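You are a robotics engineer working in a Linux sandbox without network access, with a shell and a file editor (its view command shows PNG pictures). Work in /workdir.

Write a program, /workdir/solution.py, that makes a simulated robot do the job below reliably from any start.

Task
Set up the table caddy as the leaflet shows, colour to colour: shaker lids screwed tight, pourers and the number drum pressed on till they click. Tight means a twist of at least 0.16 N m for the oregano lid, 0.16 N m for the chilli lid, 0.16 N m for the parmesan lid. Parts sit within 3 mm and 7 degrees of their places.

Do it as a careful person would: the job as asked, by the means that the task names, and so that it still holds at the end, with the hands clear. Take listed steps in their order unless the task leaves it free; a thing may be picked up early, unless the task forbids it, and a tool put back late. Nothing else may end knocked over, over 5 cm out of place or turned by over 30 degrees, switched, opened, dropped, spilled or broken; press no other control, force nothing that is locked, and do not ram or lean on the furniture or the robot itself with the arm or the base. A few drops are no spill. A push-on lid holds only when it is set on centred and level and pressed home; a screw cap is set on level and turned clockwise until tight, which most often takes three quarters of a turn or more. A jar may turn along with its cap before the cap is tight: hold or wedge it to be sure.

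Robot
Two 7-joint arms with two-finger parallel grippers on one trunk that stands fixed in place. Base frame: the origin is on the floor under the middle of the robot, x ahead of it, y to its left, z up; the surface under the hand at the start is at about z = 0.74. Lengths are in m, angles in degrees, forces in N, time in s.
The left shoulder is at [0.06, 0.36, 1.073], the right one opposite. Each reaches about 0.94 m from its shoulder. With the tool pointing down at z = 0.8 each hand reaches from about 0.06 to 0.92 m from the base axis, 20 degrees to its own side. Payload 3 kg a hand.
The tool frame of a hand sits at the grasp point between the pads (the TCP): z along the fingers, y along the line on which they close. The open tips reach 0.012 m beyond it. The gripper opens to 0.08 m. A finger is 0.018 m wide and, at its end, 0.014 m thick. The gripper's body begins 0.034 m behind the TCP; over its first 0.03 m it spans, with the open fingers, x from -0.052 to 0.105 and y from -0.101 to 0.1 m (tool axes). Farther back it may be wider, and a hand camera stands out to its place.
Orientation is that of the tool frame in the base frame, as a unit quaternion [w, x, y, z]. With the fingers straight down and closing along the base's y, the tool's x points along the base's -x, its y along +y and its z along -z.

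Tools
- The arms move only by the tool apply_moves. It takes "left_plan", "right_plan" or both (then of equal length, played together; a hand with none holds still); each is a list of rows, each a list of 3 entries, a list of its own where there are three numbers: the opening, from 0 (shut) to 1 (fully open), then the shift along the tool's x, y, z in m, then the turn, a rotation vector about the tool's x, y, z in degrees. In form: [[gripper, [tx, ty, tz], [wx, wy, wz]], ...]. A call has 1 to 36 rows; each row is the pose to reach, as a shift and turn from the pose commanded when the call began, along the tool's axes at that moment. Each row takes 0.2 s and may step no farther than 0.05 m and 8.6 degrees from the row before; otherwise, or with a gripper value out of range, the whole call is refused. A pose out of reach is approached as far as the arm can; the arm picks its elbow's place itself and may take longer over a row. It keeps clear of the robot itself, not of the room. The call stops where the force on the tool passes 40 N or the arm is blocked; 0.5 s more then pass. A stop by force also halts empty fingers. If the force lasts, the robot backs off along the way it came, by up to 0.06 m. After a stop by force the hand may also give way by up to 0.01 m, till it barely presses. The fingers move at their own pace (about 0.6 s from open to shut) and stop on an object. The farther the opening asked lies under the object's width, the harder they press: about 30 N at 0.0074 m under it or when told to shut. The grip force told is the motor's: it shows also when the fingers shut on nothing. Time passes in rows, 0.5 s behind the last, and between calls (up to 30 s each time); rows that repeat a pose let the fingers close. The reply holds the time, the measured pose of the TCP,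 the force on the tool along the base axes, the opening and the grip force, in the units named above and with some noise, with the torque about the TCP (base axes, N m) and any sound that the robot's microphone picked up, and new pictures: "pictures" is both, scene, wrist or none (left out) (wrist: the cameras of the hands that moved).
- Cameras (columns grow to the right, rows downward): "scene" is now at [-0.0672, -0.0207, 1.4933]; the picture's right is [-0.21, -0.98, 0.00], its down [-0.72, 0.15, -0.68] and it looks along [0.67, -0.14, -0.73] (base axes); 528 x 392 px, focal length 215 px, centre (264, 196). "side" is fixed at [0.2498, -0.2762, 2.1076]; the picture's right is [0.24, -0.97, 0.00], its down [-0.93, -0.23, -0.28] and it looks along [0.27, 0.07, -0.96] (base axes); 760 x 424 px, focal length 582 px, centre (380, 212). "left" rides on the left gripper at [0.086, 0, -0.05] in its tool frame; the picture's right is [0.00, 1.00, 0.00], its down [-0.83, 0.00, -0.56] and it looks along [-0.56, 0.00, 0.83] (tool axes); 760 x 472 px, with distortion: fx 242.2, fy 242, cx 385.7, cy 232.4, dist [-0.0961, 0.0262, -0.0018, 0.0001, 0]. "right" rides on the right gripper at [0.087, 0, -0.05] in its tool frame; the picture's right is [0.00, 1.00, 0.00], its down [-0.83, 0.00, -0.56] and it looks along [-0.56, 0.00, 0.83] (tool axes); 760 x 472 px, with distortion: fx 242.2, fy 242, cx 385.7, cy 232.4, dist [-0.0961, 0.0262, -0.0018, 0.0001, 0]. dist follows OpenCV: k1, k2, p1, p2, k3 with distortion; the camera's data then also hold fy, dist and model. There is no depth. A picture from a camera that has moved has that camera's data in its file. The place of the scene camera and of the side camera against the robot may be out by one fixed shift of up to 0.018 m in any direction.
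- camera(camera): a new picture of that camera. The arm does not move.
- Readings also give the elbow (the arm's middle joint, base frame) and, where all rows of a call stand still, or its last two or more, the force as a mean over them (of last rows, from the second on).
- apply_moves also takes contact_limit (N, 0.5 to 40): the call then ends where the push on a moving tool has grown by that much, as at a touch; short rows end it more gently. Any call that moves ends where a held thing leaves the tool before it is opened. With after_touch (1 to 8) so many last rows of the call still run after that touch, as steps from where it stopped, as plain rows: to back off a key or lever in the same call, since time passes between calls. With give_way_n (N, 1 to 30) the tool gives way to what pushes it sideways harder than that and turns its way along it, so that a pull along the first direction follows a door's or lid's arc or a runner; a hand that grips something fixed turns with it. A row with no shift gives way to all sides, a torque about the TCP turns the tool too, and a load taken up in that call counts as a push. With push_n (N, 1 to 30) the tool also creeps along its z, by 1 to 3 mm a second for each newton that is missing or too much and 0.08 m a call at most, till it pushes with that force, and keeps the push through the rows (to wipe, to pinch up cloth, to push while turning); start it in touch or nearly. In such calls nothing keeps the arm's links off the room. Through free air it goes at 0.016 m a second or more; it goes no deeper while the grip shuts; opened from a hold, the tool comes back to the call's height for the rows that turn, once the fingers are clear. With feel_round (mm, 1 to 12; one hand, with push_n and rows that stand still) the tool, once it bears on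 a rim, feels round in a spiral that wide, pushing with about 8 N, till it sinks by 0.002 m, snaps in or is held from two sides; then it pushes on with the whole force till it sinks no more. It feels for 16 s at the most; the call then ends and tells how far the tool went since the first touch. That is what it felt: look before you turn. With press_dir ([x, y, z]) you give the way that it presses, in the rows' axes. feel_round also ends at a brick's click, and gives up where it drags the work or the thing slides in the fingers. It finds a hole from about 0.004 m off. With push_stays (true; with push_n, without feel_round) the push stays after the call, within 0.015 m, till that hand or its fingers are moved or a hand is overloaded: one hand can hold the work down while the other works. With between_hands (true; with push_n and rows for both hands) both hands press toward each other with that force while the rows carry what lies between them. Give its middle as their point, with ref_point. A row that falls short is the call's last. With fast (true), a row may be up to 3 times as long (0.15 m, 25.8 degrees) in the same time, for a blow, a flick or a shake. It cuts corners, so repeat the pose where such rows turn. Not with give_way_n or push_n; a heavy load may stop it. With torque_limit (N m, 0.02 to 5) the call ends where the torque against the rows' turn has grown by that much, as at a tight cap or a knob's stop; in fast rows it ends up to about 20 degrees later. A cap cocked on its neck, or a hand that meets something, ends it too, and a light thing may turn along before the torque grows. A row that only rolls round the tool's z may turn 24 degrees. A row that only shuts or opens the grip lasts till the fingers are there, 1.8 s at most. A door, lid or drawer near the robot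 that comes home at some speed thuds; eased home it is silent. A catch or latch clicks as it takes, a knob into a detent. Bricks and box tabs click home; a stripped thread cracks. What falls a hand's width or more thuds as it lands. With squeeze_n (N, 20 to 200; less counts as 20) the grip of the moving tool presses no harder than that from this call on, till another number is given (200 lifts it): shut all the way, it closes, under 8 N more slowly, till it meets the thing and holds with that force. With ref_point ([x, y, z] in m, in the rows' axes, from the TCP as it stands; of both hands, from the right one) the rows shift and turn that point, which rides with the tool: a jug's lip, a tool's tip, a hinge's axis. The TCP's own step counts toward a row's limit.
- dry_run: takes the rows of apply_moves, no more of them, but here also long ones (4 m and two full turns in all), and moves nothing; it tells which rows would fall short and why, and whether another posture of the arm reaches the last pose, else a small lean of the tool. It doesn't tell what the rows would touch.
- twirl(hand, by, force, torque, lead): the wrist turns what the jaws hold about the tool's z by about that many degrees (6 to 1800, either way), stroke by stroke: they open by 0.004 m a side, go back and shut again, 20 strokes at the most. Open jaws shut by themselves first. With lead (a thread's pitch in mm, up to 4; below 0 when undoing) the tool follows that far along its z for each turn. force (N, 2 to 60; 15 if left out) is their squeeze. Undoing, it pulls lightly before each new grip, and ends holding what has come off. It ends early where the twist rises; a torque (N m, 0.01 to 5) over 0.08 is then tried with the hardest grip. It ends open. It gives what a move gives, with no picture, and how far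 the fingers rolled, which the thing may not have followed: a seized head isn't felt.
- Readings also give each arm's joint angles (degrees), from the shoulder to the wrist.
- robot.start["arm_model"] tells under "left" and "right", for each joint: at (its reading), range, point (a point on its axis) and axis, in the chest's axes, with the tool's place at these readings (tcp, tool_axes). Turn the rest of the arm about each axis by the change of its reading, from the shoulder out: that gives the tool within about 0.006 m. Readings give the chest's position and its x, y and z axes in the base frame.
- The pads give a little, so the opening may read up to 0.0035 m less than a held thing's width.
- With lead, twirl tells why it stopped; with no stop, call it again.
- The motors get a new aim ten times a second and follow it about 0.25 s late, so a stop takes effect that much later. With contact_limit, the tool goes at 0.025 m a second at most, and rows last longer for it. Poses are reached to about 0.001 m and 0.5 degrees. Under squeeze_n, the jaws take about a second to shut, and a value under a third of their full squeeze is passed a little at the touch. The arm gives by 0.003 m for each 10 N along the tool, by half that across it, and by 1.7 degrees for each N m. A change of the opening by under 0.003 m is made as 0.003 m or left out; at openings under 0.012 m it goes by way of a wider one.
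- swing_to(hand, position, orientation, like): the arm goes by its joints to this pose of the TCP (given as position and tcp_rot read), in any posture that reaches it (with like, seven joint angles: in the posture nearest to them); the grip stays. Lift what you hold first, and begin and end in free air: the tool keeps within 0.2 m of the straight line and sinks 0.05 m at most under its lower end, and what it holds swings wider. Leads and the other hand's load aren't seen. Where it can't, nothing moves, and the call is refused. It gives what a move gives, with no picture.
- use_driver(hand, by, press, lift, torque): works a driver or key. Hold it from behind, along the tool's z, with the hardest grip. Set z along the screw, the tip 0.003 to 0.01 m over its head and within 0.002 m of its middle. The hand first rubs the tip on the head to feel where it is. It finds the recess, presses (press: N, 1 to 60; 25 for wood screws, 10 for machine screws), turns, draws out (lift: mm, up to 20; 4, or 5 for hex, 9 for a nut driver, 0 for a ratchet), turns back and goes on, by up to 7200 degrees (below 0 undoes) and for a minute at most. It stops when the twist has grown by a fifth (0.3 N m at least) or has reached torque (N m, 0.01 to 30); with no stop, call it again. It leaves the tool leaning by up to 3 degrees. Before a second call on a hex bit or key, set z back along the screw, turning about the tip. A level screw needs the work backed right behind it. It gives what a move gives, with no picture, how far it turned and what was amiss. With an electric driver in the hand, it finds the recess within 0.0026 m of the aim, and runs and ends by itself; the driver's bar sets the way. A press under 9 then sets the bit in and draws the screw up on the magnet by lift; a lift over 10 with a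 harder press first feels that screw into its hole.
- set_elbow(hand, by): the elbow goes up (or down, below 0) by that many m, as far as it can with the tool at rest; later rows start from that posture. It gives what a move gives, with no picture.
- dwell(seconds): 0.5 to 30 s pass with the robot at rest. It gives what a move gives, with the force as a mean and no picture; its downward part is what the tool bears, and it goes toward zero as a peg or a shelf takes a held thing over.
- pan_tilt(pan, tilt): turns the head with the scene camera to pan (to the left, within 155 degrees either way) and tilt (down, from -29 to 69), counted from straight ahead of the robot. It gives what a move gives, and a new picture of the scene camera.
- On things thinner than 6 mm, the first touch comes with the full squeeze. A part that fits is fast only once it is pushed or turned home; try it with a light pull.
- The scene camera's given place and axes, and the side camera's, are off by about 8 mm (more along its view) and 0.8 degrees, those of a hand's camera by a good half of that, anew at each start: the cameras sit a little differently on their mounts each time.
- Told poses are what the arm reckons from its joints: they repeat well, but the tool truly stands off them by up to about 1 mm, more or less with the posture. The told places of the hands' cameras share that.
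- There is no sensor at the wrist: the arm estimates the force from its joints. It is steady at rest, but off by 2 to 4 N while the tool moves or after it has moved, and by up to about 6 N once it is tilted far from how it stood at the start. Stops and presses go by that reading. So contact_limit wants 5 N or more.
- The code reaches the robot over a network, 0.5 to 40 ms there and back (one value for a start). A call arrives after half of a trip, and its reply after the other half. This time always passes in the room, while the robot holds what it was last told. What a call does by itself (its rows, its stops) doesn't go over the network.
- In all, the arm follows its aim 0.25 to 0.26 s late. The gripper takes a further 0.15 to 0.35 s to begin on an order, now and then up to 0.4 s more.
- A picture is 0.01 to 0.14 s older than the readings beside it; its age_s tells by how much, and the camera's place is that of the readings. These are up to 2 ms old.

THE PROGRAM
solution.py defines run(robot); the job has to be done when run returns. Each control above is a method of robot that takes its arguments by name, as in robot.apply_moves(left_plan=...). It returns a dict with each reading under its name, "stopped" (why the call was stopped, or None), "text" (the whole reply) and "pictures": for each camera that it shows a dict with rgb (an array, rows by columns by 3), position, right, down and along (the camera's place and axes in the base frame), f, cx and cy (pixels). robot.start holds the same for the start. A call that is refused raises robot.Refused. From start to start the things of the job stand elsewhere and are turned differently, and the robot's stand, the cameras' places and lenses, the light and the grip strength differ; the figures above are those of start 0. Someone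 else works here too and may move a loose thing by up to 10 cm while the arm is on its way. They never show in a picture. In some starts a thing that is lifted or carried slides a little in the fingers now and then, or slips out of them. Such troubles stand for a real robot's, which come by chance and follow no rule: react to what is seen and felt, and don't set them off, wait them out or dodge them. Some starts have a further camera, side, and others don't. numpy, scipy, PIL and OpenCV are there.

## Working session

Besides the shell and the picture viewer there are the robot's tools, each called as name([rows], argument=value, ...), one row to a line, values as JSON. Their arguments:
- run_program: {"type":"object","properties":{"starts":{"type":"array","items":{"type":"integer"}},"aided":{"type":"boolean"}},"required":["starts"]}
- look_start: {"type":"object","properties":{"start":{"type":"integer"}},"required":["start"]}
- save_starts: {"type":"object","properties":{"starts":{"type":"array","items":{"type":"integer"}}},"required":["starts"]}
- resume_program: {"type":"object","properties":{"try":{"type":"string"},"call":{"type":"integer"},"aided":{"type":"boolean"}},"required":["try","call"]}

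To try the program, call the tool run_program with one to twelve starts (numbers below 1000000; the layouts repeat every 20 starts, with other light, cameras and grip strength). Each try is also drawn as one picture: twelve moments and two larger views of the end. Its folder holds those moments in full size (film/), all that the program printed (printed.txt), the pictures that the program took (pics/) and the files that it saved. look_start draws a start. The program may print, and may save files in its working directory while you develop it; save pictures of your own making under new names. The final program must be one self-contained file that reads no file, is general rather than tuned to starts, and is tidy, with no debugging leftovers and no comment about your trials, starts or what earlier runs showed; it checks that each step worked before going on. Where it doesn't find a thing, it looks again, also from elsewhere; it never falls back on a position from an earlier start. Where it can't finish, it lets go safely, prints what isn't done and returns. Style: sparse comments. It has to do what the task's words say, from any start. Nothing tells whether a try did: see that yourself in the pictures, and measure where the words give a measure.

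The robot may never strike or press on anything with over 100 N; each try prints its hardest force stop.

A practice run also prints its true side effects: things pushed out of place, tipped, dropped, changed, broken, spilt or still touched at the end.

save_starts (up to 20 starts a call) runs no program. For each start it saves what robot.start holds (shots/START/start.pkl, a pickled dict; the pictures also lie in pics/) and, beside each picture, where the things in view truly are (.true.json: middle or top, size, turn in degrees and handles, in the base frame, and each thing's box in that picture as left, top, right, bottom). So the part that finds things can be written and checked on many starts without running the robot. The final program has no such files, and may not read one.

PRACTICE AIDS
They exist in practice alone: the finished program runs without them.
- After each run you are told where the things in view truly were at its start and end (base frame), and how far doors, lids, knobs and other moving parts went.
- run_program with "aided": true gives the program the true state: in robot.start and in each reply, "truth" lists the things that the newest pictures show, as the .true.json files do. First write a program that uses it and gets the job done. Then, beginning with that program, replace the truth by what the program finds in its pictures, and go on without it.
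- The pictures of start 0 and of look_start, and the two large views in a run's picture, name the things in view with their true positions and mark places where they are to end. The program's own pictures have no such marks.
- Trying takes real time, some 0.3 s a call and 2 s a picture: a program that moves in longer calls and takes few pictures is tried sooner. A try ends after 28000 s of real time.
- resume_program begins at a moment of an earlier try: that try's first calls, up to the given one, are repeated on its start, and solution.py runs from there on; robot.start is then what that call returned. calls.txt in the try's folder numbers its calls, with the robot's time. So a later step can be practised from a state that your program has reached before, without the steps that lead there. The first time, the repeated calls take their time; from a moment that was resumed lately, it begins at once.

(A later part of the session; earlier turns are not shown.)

View /workdir/v/a.png

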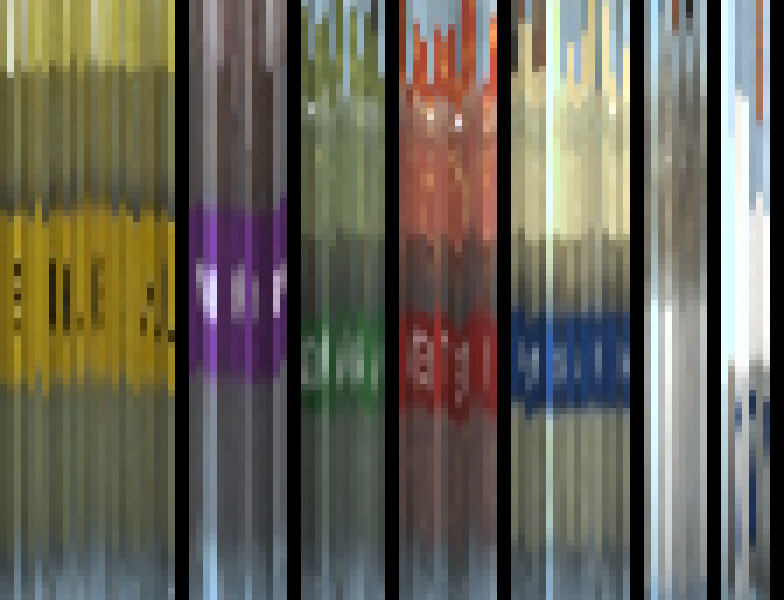

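```bash
cd /workdir; ls; ls src dev; wc -l src/* dev/*.py; cat src/p1.py
```

```text
dev
exp1.py
lib0.py
pics
runs
shots
solution.py
src
start0
v
dev:
cam.py
kin.py
tv.py
x2.py
x3.py
x4.py
xcore.py

src:
p1.py
p2.py
  294 src/p1.py
  291 src/p2.py
   36 dev/cam.py
   29 dev/kin.py
   48 dev/tv.py
   37 dev/x2.py
   32 dev/x3.py
   17 dev/x4.py
   82 dev/xcore.py
  866 total
"""Sets up the table caddy in the leaflet's order, guided by the wrist cameras."""
from collections import namedtuple

import cv2
import numpy as np
from scipy.ndimage import gaussian_filter, gaussian_filter1d, maximum_filter
from scipy.spatial.transform import Rotation

cv2.setNumThreads(1)
RANDOM = np.random.default_rng(0)

TABLE = 0.74
DECK, WELL_FLOOR = 0.026, 0.008
WELLS = {
    "oil cruet": (-0.098, 0.048, 0, 0, 0.02465),
    "vinegar cruet": (0.098, 0.048, 0, 0, 0.02465),
    "napkin bundle": (0, 0.056, 0.05144, 0.01644, 0),
    "number post": (0, 0.006, 0.0103, 0.0103, 0),
    "oregano shaker": (-0.098, -0.048, 0, 0, 0.02267),
    "chilli shaker": (-0.033, -0.048, 0, 0, 0.02267),
    "parmesan shaker": (0.033, -0.048, 0, 0, 0.02267),
    "toothpick dispenser": (0.098, -0.048, 0, 0, 0.01668),
}
COLOURS = {"oil": "yellow", "vinegar": "purple", "oregano": "green", "chilli": "red", "parmesan": "blue"}


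# ---------------------------------------------------------------- geometry

def frame(position=(0, 0, 0), rotation=(0, 0, 0)):
    """Poses (4 x 4) from positions and rotation vectors in degrees."""
    position, rotation = np.broadcast_arrays(np.asarray(position, float), np.asarray(rotation, float))
    pose = np.zeros(position.shape[:-1] + (4, 4))
    turns = Rotation.from_rotvec(rotation.reshape(-1, 3).copy(), degrees=True)
    pose[..., :3, :3] = turns.as_matrix().reshape(position.shape + (3,))
    pose[..., :3, 3] = position
    pose[..., 3, 3] = 1
    return pose


def up(height):
    return frame(np.multiply.outer(height, (0, 0, 1)))


def spin(degrees):
    return frame(rotation=np.multiply.outer(degrees, (0, 0, 1)))


def pitch(degrees):
    return frame(rotation=np.multiply.outer(degrees, (0, 1, 0)))


def tool(heading, lean):
    """Fingers down, then tipped forward by lean (the camera sinks) and turned to heading."""
    return spin(heading) @ pitch(180 - np.asarray(lean))


inverse = np.linalg.inv


def carry(pose, points):
    return points @ np.swapaxes(pose[..., :3, :3], -1, -2) + pose[..., None, :3, 3]


def steps_of(pose):
    """The shift and the rotation vector in degrees of one pose."""
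    return np.r_[pose[:3, 3], Rotation.from_matrix(pose[:3, :3]).as_rotvec(degrees=True)]


def unit(vectors):
    return vectors / (np.linalg.norm(vectors, axis=-1, keepdims=True) + 1e-12)


def tilt_of(pose):
    return np.degrees(np.arccos(np.clip(pose[..., 2, 2], -1, 1)))


def ramp(value, low, high):
    return np.clip((value - low) / (high - low), 0, 1)


def contour(a, b, r, spacing):
    """Points and outward normals round a circle of radius r or a rectangle of half sides a, b."""
    if r:
        angles = np.linspace(0, 2 * np.pi, max(8, round(2 * np.pi * r / spacing)), endpoint=False)
        normals = np.stack([np.cos(angles), np.sin(angles), 0 * angles], 1)
        return r * normals, normals
    points, normals = [], []
    for normal, offset, half in (((1, 0), a, b), ((0, 1), b, a), ((-1, 0), a, b), ((0, -1), b, a)):
        count = max(2, round(2 * half / spacing))
        for along in (np.arange(count) + 0.5 - count / 2) * 2 * half / count:
            points.append((normal[0] * offset - normal[1] * along, normal[1] * offset + normal[0] * along, 0))
            normals.append((*normal, 0))
    return np.array(points), np.array(normals, float)


def box_points(low, high, spacing):
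    axes = [np.linspace(a, b, 2 + int((b - a) / spacing)) for a, b in zip(low, high)]
    grid = np.stack(np.meshgrid(*axes), -1).reshape(-1, 3)
    return grid[(np.isclose(grid, low) | np.isclose(grid, high)).any(1)]


class Solid(namedtuple("Solid", "low high r a b side ends", defaults=(0, 0, 0, None, None))):
    """A cylinder (r) or a box (half sides a, b) on a body's z axis, with the tints of its faces."""

    def gap(self, points):
        x, y = abs(points[..., 0]) - self.a, abs(points[..., 1]) - self.b
        flat = np.hypot(np.maximum(x, 0), np.maximum(y, 0)) + np.minimum(np.maximum(x, y), 0) - self.r
        tall = np.maximum(self.low - points[..., 2], points[..., 2] - self.high)
        return np.hypot(np.maximum(flat, 0), np.maximum(tall, 0)) + np.minimum(np.maximum(flat, tall), 0)

    def corners(self):
        if self.r:
            rim = contour(0, 0, self.r, self.r / 2)[0]
        else:
            rim = np.array([(x, y, 0) for x in (-self.a, self.a) for y in (-self.b, self.b)])
        return np.vstack([rim + (0, 0, self.low), rim + (0, 0, self.high)])

    def marks(self, spacing):
        """Sample points of the tinted faces as (tint, points, normals)."""
        rim, normals = contour(self.a, self.b, self.r, spacing)
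        if self.side:
            count = max(2, round((self.high - self.low) / spacing))
            for z in self.low + (np.arange(count) + 0.5) * (self.high - self.low) / count:
                yield self.side, rim + (0, 0, z), normals
        if self.ends:
            face = np.vstack([0.85 * rim, 0.45 * rim[::2]])
            for z, way in ((self.low, -1), (self.high, 1)):
                yield self.ends, face + (0, 0, z), np.tile((0, 0, way), (len(face), 1))

    def outline(self, eye):
        """Borders of the tinted region as seen from eye, as (points, tangents, outward directions)."""
        rim, normals = contour(self.a, self.b, self.r, 0.002)
        tangents = np.cross((0, 0, 1), normals)
        facing = (unit(eye - rim - (0, 0, self.high)) * normals).sum(1)
        for z, way in ((self.low, -1), (self.high, 1)):
            if self.ends and (eye[2] - z) * way > 0:
                shown = facing < 0
                yield rim[shown] + (0, 0, z), tangents[shown], normals[shown]
            else:
                shown = facing > 0.05
                yield rim[shown] + (0, 0, z), tangents[shown], np.tile((0, 0, way), (shown.sum(), 1))
        if self.r:
            half = np.arccos(min(1, self.r / np.hypot(*eye[:2])))
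            angles = np.arctan2(eye[1], eye[0]) + np.array([-half, half] if half else [])
            flanks = [(self.r * n, n) for n in np.stack([np.cos(angles), np.sin(angles), 0 * angles], 1)]
        else:
            flanks = []
            for x, y in ((1, 1), (1, -1), (-1, 1), (-1, -1)):
                sees_x, sees_y = eye[0] * x > self.a, eye[1] * y > self.b
                if sees_x != sees_y:
                    flanks.append((np.array([x * self.a, y * self.b, 0]), (0, y, 0) if sees_x else (x, 0, 0)))
        heights = np.arange(self.low + 0.001, self.high, 0.002)[:, None] * (0, 0, 1)
        for foot, normal in flanks:
            yield foot + heights, np.tile((0, 0, 1), (len(heights), 1)), np.tile(normal, (len(heights), 1))


class Body:
    """A thing on the table. Its frame sits in the middle of its base, with z along its axis."""

    def __init__(self, name, solids, turns=0, lying=False):
        self.name, self.kind = name, name.split()[-1]
        self.solids, self.turns, self.lying = solids, turns, lying
        self.pose, self.placed = None, False
        self.corners = np.vstack([solid.corners() for solid in solids])
        self.height = self.corners[:, 2].max()
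        self.radius = np.hypot(*self.corners[:, :2].T).max()
        self.key = max(solids, key=lambda solid: (solid.side not in (None, "filled", "white"), solid.side == "white"))
        self.heart = np.array([[0, 0, (self.key.low + self.key.high) / 2]])

    def stance(self, lying):
        """The pose at rest on the table, centred on the origin."""
        if not lying:
            return up(TABLE)
        roll = spin(90) if self.key.a > self.key.b else np.eye(4)
        rest = pitch(90) @ roll @ frame(-self.heart[0])
        return up(TABLE - carry(rest, self.corners)[:, 2].min()) @ rest

    def centre(self):
        return carry(self.pose, up(self.height / 2)[:3, 3])[0]

    def gap(self, points):
        local = carry(inverse(self.pose).astype(points.dtype), points)
        return np.min([solid.gap(local) for solid in self.solids], 0)

    def marks(self):
        spacing = max(0.007, self.radius / 8, self.height / 12)
        return [mark for solid in self.solids for mark in solid.marks(spacing)]

    def surround(self, pose):
        """Marks of the bare table just round the body."""
        corners = carry(pose, self.corners)
        angles = np.radians(np.arange(0, 360, 15))
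        ways = np.stack([np.cos(angles), np.sin(angles)], 1)
        ring = cv2.convexHull((corners[:, None, :2] + 0.007 * ways).reshape(-1, 2).astype(np.float32))[:, 0]
        ring = np.vstack([ring, ring[:1]])
        run = np.r_[0, np.linalg.norm(np.diff(ring, axis=0), axis=1).cumsum()]
        stops = np.linspace(0, run[-1], 32, endpoint=False)
        points = np.stack([np.interp(stops, run, ring[:, 0]), np.interp(stops, run, ring[:, 1]), 0 * stops + TABLE], 1)
        outward = unit(np.cross(np.roll(points, -1, 0) - np.roll(points, 1, 0), (0, 0, 1)))
        normals = unit(outward * min(0.04, corners[:, 2].max() - TABLE) + (0, 0, 0.007))
        return "table", carry(inverse(pose), points), normals @ pose[:3, :3]

    def outline(self, eye):
        for solid in self.solids:
            if solid.side == self.key.side:
                for piece in solid.outline(eye):
                    yield (solid.side, *piece)


class Caddy(Body):
    def __init__(self):
        super().__init__("table caddy", [Solid(0, DECK, a=0.135, b=0.084, side="wood")], turns=1)
        self.empty = set(WELLS)

    def marks(self):
        grid = np.stack(np.meshgrid(np.linspace(-0.129, 0.129, 13), np.linspace(-0.079, 0.079, 9), [DECK]), -1)
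        grid = grid.reshape(-1, 3)
        marks = []
        for name, (x, y, a, b, r) in WELLS.items():
            grid = grid[Solid(0, 1, r, a, b).gap(grid - (x, y, 0)) > 0.002]
            colour = COLOURS.get(name.split()[0])
            if colour and len(self.empty) == len(WELLS):
                marks.append((colour, contour(0, 0, 0.009, 1)[0] + (x, y, WELL_FLOOR)))
        return [(tint, points, np.tile((0, 0, 1), (len(points), 1))) for tint, points in [("wood", grid)] + marks]

    def outline(self, eye):
        rim, normals = contour(self.key.a, self.key.b, 0, 0.004)
        far = ((eye - rim) * normals).sum(1) < 0
        yield "wood", rim[far] + (0, 0, DECK), np.cross((0, 0, 1), normals[far]), normals[far]
        for name in sorted(self.empty):
            x, y, a, b, r = WELLS[name]
            rim, normals = contour(a, b, r, 0.003)
            yield "light", rim + (x, y, DECK), np.cross((0, 0, 1), normals), -normals


class Leaflet(Body):
    """The tent card, with its printed face toward -y."""

    def __init__(self):
        slabs = [Solid(z, z + 0.0265, a=0.21, b=0.0965 * (1 - z / 0.265), side="white")
                 for z in np.arange(10) * 0.0265]
        super().__init__("leaflet", slabs, turns=1)

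    def marks(self):
        x, part = np.meshgrid(np.linspace(-0.203, 0.203, 15), (0.02, 0.1, 0.25, 0.45, 0.7, 0.97))
        points = np.stack([x, -0.0965 * (1 - part), 0.265 * part], -1).reshape(-1, 3)
        return [("white", points, np.tile((0, -0.94, 0.34), (len(points), 1)))]


def make_parts():
    """The parts in the order in which they are looked for, the most distinct ones first."""
    parts = []
    parts.append(Body("napkin bundle", [
        Solid(0, 0.036, a=0.05, b=0.015, side="white"), Solid(0.036, 0.06, a=0.05, b=0.015, side="blue"),
        Solid(0.06, 0.085, a=0.05, b=0.015, side="white", ends="white")], turns=2))
    for fill in ("oregano", "chilli", "parmesan"):
        parts.append(Body(fill + " lid", [Solid(0, 0.016, 0.0225, side=COLOURS[fill], ends=COLOURS[fill])]))
    for fill in ("oil", "vinegar"):
        parts.append(Body(fill + " cruet", [
            Solid(0, 0.03, 0.024, side="filled"), Solid(0.03, 0.06, 0.0243, side=COLOURS[fill]),
            Solid(0.06, 0.08, 0.024, side="filled"), Solid(0.08, 0.095, 0.024),
            Solid(0.095, 0.108, 0.019), Solid(0.108, 0.13, 0.011)]))
    for fill in ("oregano", "chilli", "parmesan"):
        parts.append(Body(fill + " shaker", [
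            Solid(0, 0.028, 0.022, side="filled"), Solid(0.028, 0.046, 0.0223, side=COLOURS[fill]),
            Solid(0.046, 0.064, 0.022), Solid(0.064, 0.076, 0.019)]))
    for fill in ("oil", "vinegar"):
        parts.append(Body(fill + " pourer", [
            Solid(0, 0.019, 0.015, side=COLOURS[fill], ends=COLOURS[fill]), Solid(0.019, 0.024, 0.009),
            Solid(0.024, 0.052, 0.001, side="filled")], lying=True))
    parts.append(Body("number post", [
        Solid(0, 0.13, a=0.01, b=0.01, side="wood", ends="wood"), Solid(0.13, 0.142, 0.004, side="yellow")],
        turns=4, lying=True))
    parts.append(Body("number drum", [Solid(0, 0.04, 0.021, side="white", ends="white")]))
    parts.append(Body("toothpick dispenser", [
        Solid(0, 0.048, 0.016, side="white"), Solid(0.048, 0.064, 0.013, side="filled"), Solid(0.048, 0.072, 0.016)]))
    return {part.name: part for part in parts}


def finger_pieces(opening, spacing):
    pieces = []
    for side in (1, -1):
        for low, high in (((-0.009, 0, -0.008), (0.009, 0.014, 0.012)), ((-0.0105, 0.002, -0.034), (0.0105, 0.026, -0.012))):
            pieces.append((box_points(low, high, spacing) + (0, opening / 2, 0)) * (1, side, 1))
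    return pieces


PALM = [box_points(low, high, 0.014) for low, high in (
    ((-0.019, -0.102, -0.05), (0.019, 0.1, -0.034)), ((-0.024, -0.103, -0.105), (0.024, 0.1, -0.05)))]
HAND = np.vstack(PALM + [
    box_points((-0.052, -0.017, -0.085), (-0.028, 0.017, -0.048), 0.014),
    carry(frame((0.087, 0, -0.05), (0, -34, 0)), box_points((-0.0125,) * 3, (0.0125,) * 3, 0.014)),
    np.linspace((0.02, 0, -0.08), (0.08, 0, -0.052), 8),
    box_points((-0.045, -0.045, -0.16), (0.045, 0.085, -0.115), 0.025)])
```

```bash
cd /workdir; cat src/p2.py
```

```text
# ---------------------------------------------------------------- vision

TABLE_COLOUR = np.array([0.87, 1, 1.11])
HUES = {"red": (2, 12, 0.3), "wood": (28, 11, 0.25), "yellow": (50, 9, 0.35),
        "green": (135, 35, 0.18), "blue": (219, 14, 0.33), "purple": (292, 28, 0.25)}
TINTS = [*HUES, "white", "table", "filled", "light"]


def classify(rgb, balance):
    """How well each colour fits each tint, from 0 to 1."""
    even = (rgb * balance + 4).astype(np.float32)
    hue, colourful, _ = np.moveaxis(cv2.cvtColor(even.reshape(1, -1, 3), cv2.COLOR_RGB2HSV).reshape(even.shape), -1, 0)
    fit = {name: ramp(abs((hue - middle + 180) % 360 - 180), width * 1.3, width * 0.7) * ramp(colourful, least, least + 0.15)
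           for name, (middle, width, least) in HUES.items()}
    cool = np.log(even[..., 2] / even[..., 0])
    level = ramp(abs(np.log(even[..., 1] ** 2 / even[..., 0] / even[..., 2]) - 0.03), 0.2, 0.1)
    burnt = ramp(rgb.max(-1), 244, 252) * ramp(colourful, 0.35, 0.25)
    table = ramp(cool, 0.09, 0.19) * ramp(cool, 0.5, 0.4) * level
    white = ramp(cool, 0.19, 0.09) * ramp(cool, -0.4, -0.25) * level
    fit["table"] = np.maximum(table, 0.6 * burnt)
    fit["white"] = white * (1 - burnt) + np.minimum(white + 0.1, 0.5) * burnt
    fit["filled"] = (1 - table) * (1 - 0.5 * burnt)
    fit["light"] = np.log(even[..., 0]) / np.log(300)
    return np.stack([fit[name] for name in TINTS])


class Camera:
    """A wrist camera: its lens, its mount on the hand and its colour cast."""

    def __init__(self, picture, hand):
        self.focal = np.array([picture["f"], picture.get("fy", picture["f"])], np.float32)
        self.middle = np.array([picture["cx"], picture["cy"]], np.float32)
        self.bend = np.array(picture.get("dist", np.zeros(5)), np.float32)
        self.mount = inverse(hand) @ self.told(picture)
        self.told_mount = self.mount.copy()
        self.balance = self.palette = None

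    @staticmethod
    def told(picture):
        axes = Rotation.from_matrix(np.array([picture["right"], picture["down"], picture["along"]]).T)
        return frame(picture["position"], axes.as_rotvec(degrees=True))

    def pixels(self, local):
        depth = np.maximum(local[..., 2], 0.1 * abs(local[..., :2]).max(-1) + 1e-6)
        x, y = local[..., 0] / depth, local[..., 1] / depth
        k1, k2, p1, p2, k3 = self.bend
        r = np.minimum(x * x + y * y, 6)
        gain = 1 + r * (k1 + r * (k2 + r * k3))
        bent = [x * gain + 2 * p1 * x * y + p2 * (r + 2 * x * x), y * gain + p1 * (r + 2 * y * y) + 2 * p2 * x * y]
        return np.stack(bent, -1) * self.focal + self.middle

    def balance_on_table(self, views):
        grid = np.stack(np.meshgrid(np.arange(0.45, 0.8, 0.005), np.arange(-0.45, 0.4, 0.005), [TABLE]), -1)
        colours = []
        for view in views:
            row, column, inside = view.lookup(grid.reshape(-1, 3))
            colours.append(view.rgb[row[inside], column[inside]])
        colours = np.vstack(colours).astype(float)
        colours = colours[(colours.max(1) < 245) & (colours[:, 1] > 60) & (colours[:, 2] > 0.9 * colours[:, 0])]
        self.balance = TABLE_COLOUR / np.median(colours / colours[:, 1:2], 0)
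        cube = np.stack(np.meshgrid(*[np.arange(64) * 4 + 1.5] * 3, indexing="ij"), -1).reshape(-1, 3)
        self.palette = (255 * classify(cube, self.balance)).astype(np.uint8)


class View:
    """One wrist picture, with the pose and the opening of the hand that took it."""

    def __init__(self, camera, picture, position, opening):
        self.camera, self.opening, self.rgb = camera, opening, np.ascontiguousarray(picture["rgb"])
        self.hand = camera.told(picture) @ inverse(camera.told_mount)
        self.hand[:3, 3] = position
        coarse = (cv2.GaussianBlur(self.rgb, (3, 3), 0.7) >> 2).astype(np.int32)
        self.shades = coarse[..., 0] << 12 | coarse[..., 1] << 6 | coarse[..., 2]
        self.clear = np.ones(self.shades.shape, np.uint8)

    @property
    def pose(self):
        return self.hand @ self.camera.mount

    def project(self, points):
        return self.camera.pixels(carry(inverse(self.pose).astype(points.dtype), points))

    def lookup(self, points):
        """Row and column of each point, and whether it is in plain sight."""
        pixels = np.rint(self.project(points)).astype(np.int32)
        row, column = (np.clip(pixels[..., 1 - k], 0, self.shades.shape[k] - 1) for k in (0, 1))
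        return row, column, (row == pixels[..., 1]) & (column == pixels[..., 0]) & (self.clear[row, column] > 0)

    def tint(self, points, tints):
        row, column, seen = self.lookup(points)
        return self.camera.palette[tints, self.shades[row, column]] / np.float32(255), seen

    def hide(self, bodies):
        """Masks out the hand and the given bodies."""
        self.clear[:] = 0
        self.clear[4:-4, 4:-4] = 1
        front = PALM[0][PALM[0][:, 2] > -0.035]
        fingers = finger_pieces(self.opening, 0.01)
        pieces = fingers + [np.vstack([part, part * (1, 1, 2)]) for part in (front[abs(front[:, 1] - y) < 0.03] for y in np.arange(-0.08, 0.09, 0.04))]
        outlines = [self.project(carry(self.hand, piece)) for piece in pieces]
        for body in bodies:
            local = carry(inverse(self.pose) @ body.pose, body.corners)
            if local[:, 2].max() > 0.02:
                outlines.append(self.camera.pixels(local[local[:, 2] > 0]))
        for outline in outlines:
            hull = cv2.convexHull(np.rint(outline).astype(np.int32))
            cv2.fillConvexPoly(self.clear, hull, 0)
            cv2.polylines(self.clear, [hull], True, 0, 5)


class Matcher:
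    """Rates poses of a body by how well the pictures show its tints there."""

    def __init__(self, body, views, rest=None):
        marks = body.marks() + ([body.surround(rest)] if rest is not None else [])
        self.body, self.views = body, views
        self.tints = np.concatenate([[TINTS.index(tint)] * len(points) for tint, points, _ in marks])
        self.points, self.normals = (np.vstack([mark[k] for mark in marks]).astype(np.float32) for k in (1, 2))
        groups = (self.tints[:, None] == np.unique(self.tints)).astype(np.float32)
        self.groups = groups / groups.sum(0)

    def rate(self, poses):
        """Scores from 0 to 1, and how much of the body is in sight."""
        poses = poses.astype(np.float32)
        points = carry(poses, self.points)
        normals = self.normals @ np.swapaxes(poses[:, :3, :3], 1, 2)
        agree = shown = 0
        for view in self.views:
            ray = view.pose[:3, 3].astype(np.float32) - points
            distance = np.sqrt((ray * ray).sum(-1))
            value, seen = view.tint(points, self.tints)
            weight = seen * np.maximum((ray * normals).sum(-1) / distance - 0.1, 0) * np.minimum(0.3 / distance, 1.5) ** 2
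            agree, shown = agree + (weight * value) @ self.groups, shown + weight @ self.groups
        fits = (agree + 0.4 * 0.015) / (shown + 0.015)
        return np.exp(np.log(fits + 0.01).mean(1)), shown.mean(1)

    def search(self, pose, spread, rounds=4, count=150):
        """Cross-entropy search over shifts on the table and turns about the vertical."""
        pivot = frame(carry(pose, self.body.heart)[0])
        middle, spread = np.zeros(6), np.array([spread[0], spread[0], 0, 0, 0, spread[1]])
        for _ in range(rounds):
            tries = np.vstack([middle, middle + spread * RANDOM.standard_normal((count, 6))])
            poses = pivot @ frame(tries[:, :3], tries[:, 3:]) @ inverse(pivot) @ pose
            scores = self.rate(poses)[0]
            best = np.argsort(-scores)[:count // 12]
            middle, spread = tries[best[0]], 0.2 * spread + 0.7 * tries[best].std(0)
        return poses[best[0]]

    def settle(self, pose):
        """Fits a resting pose to the edges. The score then counts both tints and edges."""
        turning = 4 if self.body.turns or tilt_of(pose) > 45 else 0
        pivot = frame(carry(pose, self.body.heart)[0])
        fit = align(self.body, pose, self.views, (0.004, 0.004, 0, 0, 0, turning), pivot, reaches=(6, 3))
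        return self.rate(fit.pose[None])[0][0] * (0.5 + 0.5 * fit.share), fit.pose


def plane(height, centre=(0.65, -0.05), reach=(0.5, 0.75)):
    xs, ys = (np.arange(c - r, c + r, 0.005) for c, r in zip(centre, reach))
    return np.stack(np.meshgrid(xs, ys, [height], indexing="ij"), -1)[:, :, 0].astype(np.float32)


def evidence(views, grid, tint):
    """How strongly the views agree on the tint at each point of the grid."""
    agree = shown = 0
    for view in views:
        value, seen = view.tint(grid, TINTS.index(tint))
        weight = seen / ((grid - view.pose[:3, 3]) ** 2).sum(-1)
        agree, shown = agree + weight * value, shown + weight
    return agree / (shown + 2)


def table_top(views):
    """The outline of the table top."""
    grid = plane(TABLE)
    bare = (gaussian_filter(evidence(views, grid, "table"), 2) > 0.5).astype(np.uint8)
    _, labels, stats, _ = cv2.connectedComponentsWithStats(bare)
    return cv2.convexHull(grid[labels == 1 + stats[1:, cv2.CC_STAT_AREA].argmax()][:, :2].copy())


def inside(outline, spot):
    return cv2.pointPolygonTest(outline, (float(spot[0]), float(spot[1])), True)


def find(body, views, others, lying, table, **area):
    """The best pose of the body at rest on the table, and its score."""
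    for view in views:
        view.hide(others)
    rest = body.stance(lying)
    grid = plane(carry(rest, body.heart)[0, 2], **area)
    strength = gaussian_filter(evidence(views, grid, body.key.side), max(2, body.radius / 0.01))
    peaks = np.argwhere((strength == maximum_filter(strength, 7)) & (strength > 0.05))
    spots = [grid[i, j] * (1, 1, 0) for i, j in sorted(peaks, key=lambda peak: -strength[tuple(peak)])]
    spots = [spot for spot in spots if inside(table, spot) > 0.01
             and all(other.gap(spot[None] + (0, 0, TABLE + 0.008))[0] > 0.005 for other in others)]
    headings = np.arange(0, 180 if body.turns == 2 else 360, 10) if lying or body.turns else np.zeros(1)
    spread = max(0.012, body.radius / 4, lying * body.height / 7)
    found = [(0, None)]
    for spot in spots[:8]:
        near = sorted(views, key=lambda view: np.linalg.norm(view.pose[:3, 3] - spot - (0, 0, TABLE))
                      + 0.2 * (not view.lookup(spot[None] + (0, 0, TABLE + 0.03))[2][0]))[:6]
        matcher = Matcher(body, near, rest)
        shifts = spread * RANDOM.standard_normal((len(headings), 400 // len(headings) + 5, 3)) * (1, 1, 0)
        poses = frame(spot + shifts) @ spin(headings)[:, None] @ rest
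        scores = matcher.rate(poses.reshape(-1, 4, 4))[0].reshape(poses.shape[:2])
        best = scores.max(1)
        tops = np.flatnonzero(best == maximum_filter(best, 9, mode="wrap"))
        for k in sorted(tops, key=lambda k: -best[k])[:3]:
            if best[k] > max(0.25, 0.6 * max(score for score, _ in found)):
                pose = matcher.search(poses[k, scores[k].argmax()], (spread / 2, 10 * (len(headings) > 1)), count=80)
                found.append(matcher.settle(pose))
    return max(found, key=lambda item: item[0])


def trace(body, pose, view, reach):
    """Finds the body's outline within reach pixels: model points, edge pixels and edge normals."""
    pieces = list(body.outline(carry(inverse(pose), view.pose[:3, 3])[0]))
    tints = np.concatenate([np.full(len(piece[1]), TINTS.index(piece[0])) for piece in pieces])
    points, tangents, outward = (np.vstack([piece[k] for piece in pieces]) for k in (1, 2, 3))
    pixels, ahead, beyond = (view.project(carry(pose, points + 1e-4 * way)) for way in (0, tangents, outward))
    along = unit(ahead - pixels)
    across = along[:, ::-1] * (1, -1)
    across *= np.sign(((beyond - pixels) * across).sum(1))[:, None]
    seen = view.lookup(carry(pose, points))[2]
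    if not seen.any():
        return points[seen], pixels[seen], across[seen], 0
    tints, points, pixels, along, across = (item[seen] for item in (tints, points, pixels, along, across))

    offsets = np.arange(-reach - 4, reach + 4.1, 0.5)
    line = pixels[:, None] + offsets[:, None] * across[:, None]
    colours = sum(cv2.remap(view.rgb, (line + k * along[:, None]).astype(np.float32), None, cv2.INTER_LINEAR,
                            borderMode=cv2.BORDER_REPLICATE).astype(np.float32) for k in (-1, 0, 1)) / 3
    index = np.arange(len(points))
    fall = -gaussian_filter1d(classify(colours, view.camera.balance)[tints, index], 2, axis=1, order=1)
    fall /= np.where(tints == TINTS.index("light"), 0.002, 0.05)[:, None]
    rough = (np.minimum(fall, 3 + fall / 10) * (1 - 0.4 * (offsets / (reach + 4)) ** 2))[:, 8:-8].argmax(1) + 8

    # The colour change itself places the edge more exactly than the tint does.
    change = colours[index, rough + 5] - colours[index, rough - 5]
    slope = gaussian_filter1d((colours * unit(change)[:, None]).sum(2), 1.6, axis=1, order=1)
    window = rough[:, None] + np.arange(-4, 5)
    peak = window[index, slope[index[:, None], window].argmax(1)]
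    left, top, right = (slope[index, peak + k] for k in (-1, 0, 1))
    offset = offsets[peak] + 0.25 * (left - right) / np.minimum(left - 2 * top + right, -1e-6)
    good = (fall[index, rough] > 1) & (top >= np.maximum(left, right)) & (top > 1) & (abs(offset) < reach)
    return points[good], (pixels + offset[:, None] * across)[good], across[good], len(points)


Fit = namedtuple("Fit", "pose edges share spread")


def align(body, pose, views, sigma, pivot=None, reaches=(6, 3, 2), mount=None):
    """Fits a pose to the edges in the views. sigma: how far it may be off, along and about pivot's axes.

    With mount, the same six figures for the camera's place on the hand, which is then corrected too.
    """
    pivot = frame(pose[:3, 3]) if pivot is None else pivot
    camera, first_mount = views[0].camera, views[0].camera.mount
    sigma = np.r_[sigma, np.zeros(6) if mount is None else mount]
    free = np.flatnonzero(sigma)

    def placed(state):
        step = np.zeros(12)
        step[free] = state * sigma[free]
        if mount is not None:
            camera.mount = first_mount @ frame(step[6:9], step[9:])
        return pivot @ frame(step[:3], step[3:6]) @ inverse(pivot) @ pose

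    def misses(state):
        now = placed(state)
        return np.concatenate([((view.project(carry(now, points)) - pixels) * across).sum(1)
                               for view, (points, pixels, across, _) in zip(views, edges)])

    state = np.zeros(len(free))
    for reach in reaches:
        now = placed(state)
        edges = [trace(body, now, view, reach) for view in views]
        miss = misses(state)
        slopes = np.stack([(misses(state + 1e-3 * way) - miss) / 1e-3 for way in np.eye(len(free))], 1)
        step = np.zeros(len(free))
        for scale in np.geomspace(reach, max(0.4, reach / 6), 6):
            # Neighbouring edge points share their errors, so each counts for little.
            weight = 1 / (1 + ((miss + slopes @ step) / scale) ** 2) ** 2
            normal = slopes.T @ (weight[:, None] * slopes) + np.eye(len(free))
            step = -np.linalg.solve(normal, slopes.T @ (weight * miss) + state)
        state = state + step
    close = int((abs(misses(state)) < 1).sum())
    spread = np.zeros(12)
    spread[free] = np.sqrt(np.diag(inverse(normal))) * sigma[free]
    return Fit(placed(state), close, close / max(1, sum(edge[3] for edge in edges)), spread[:6])
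```

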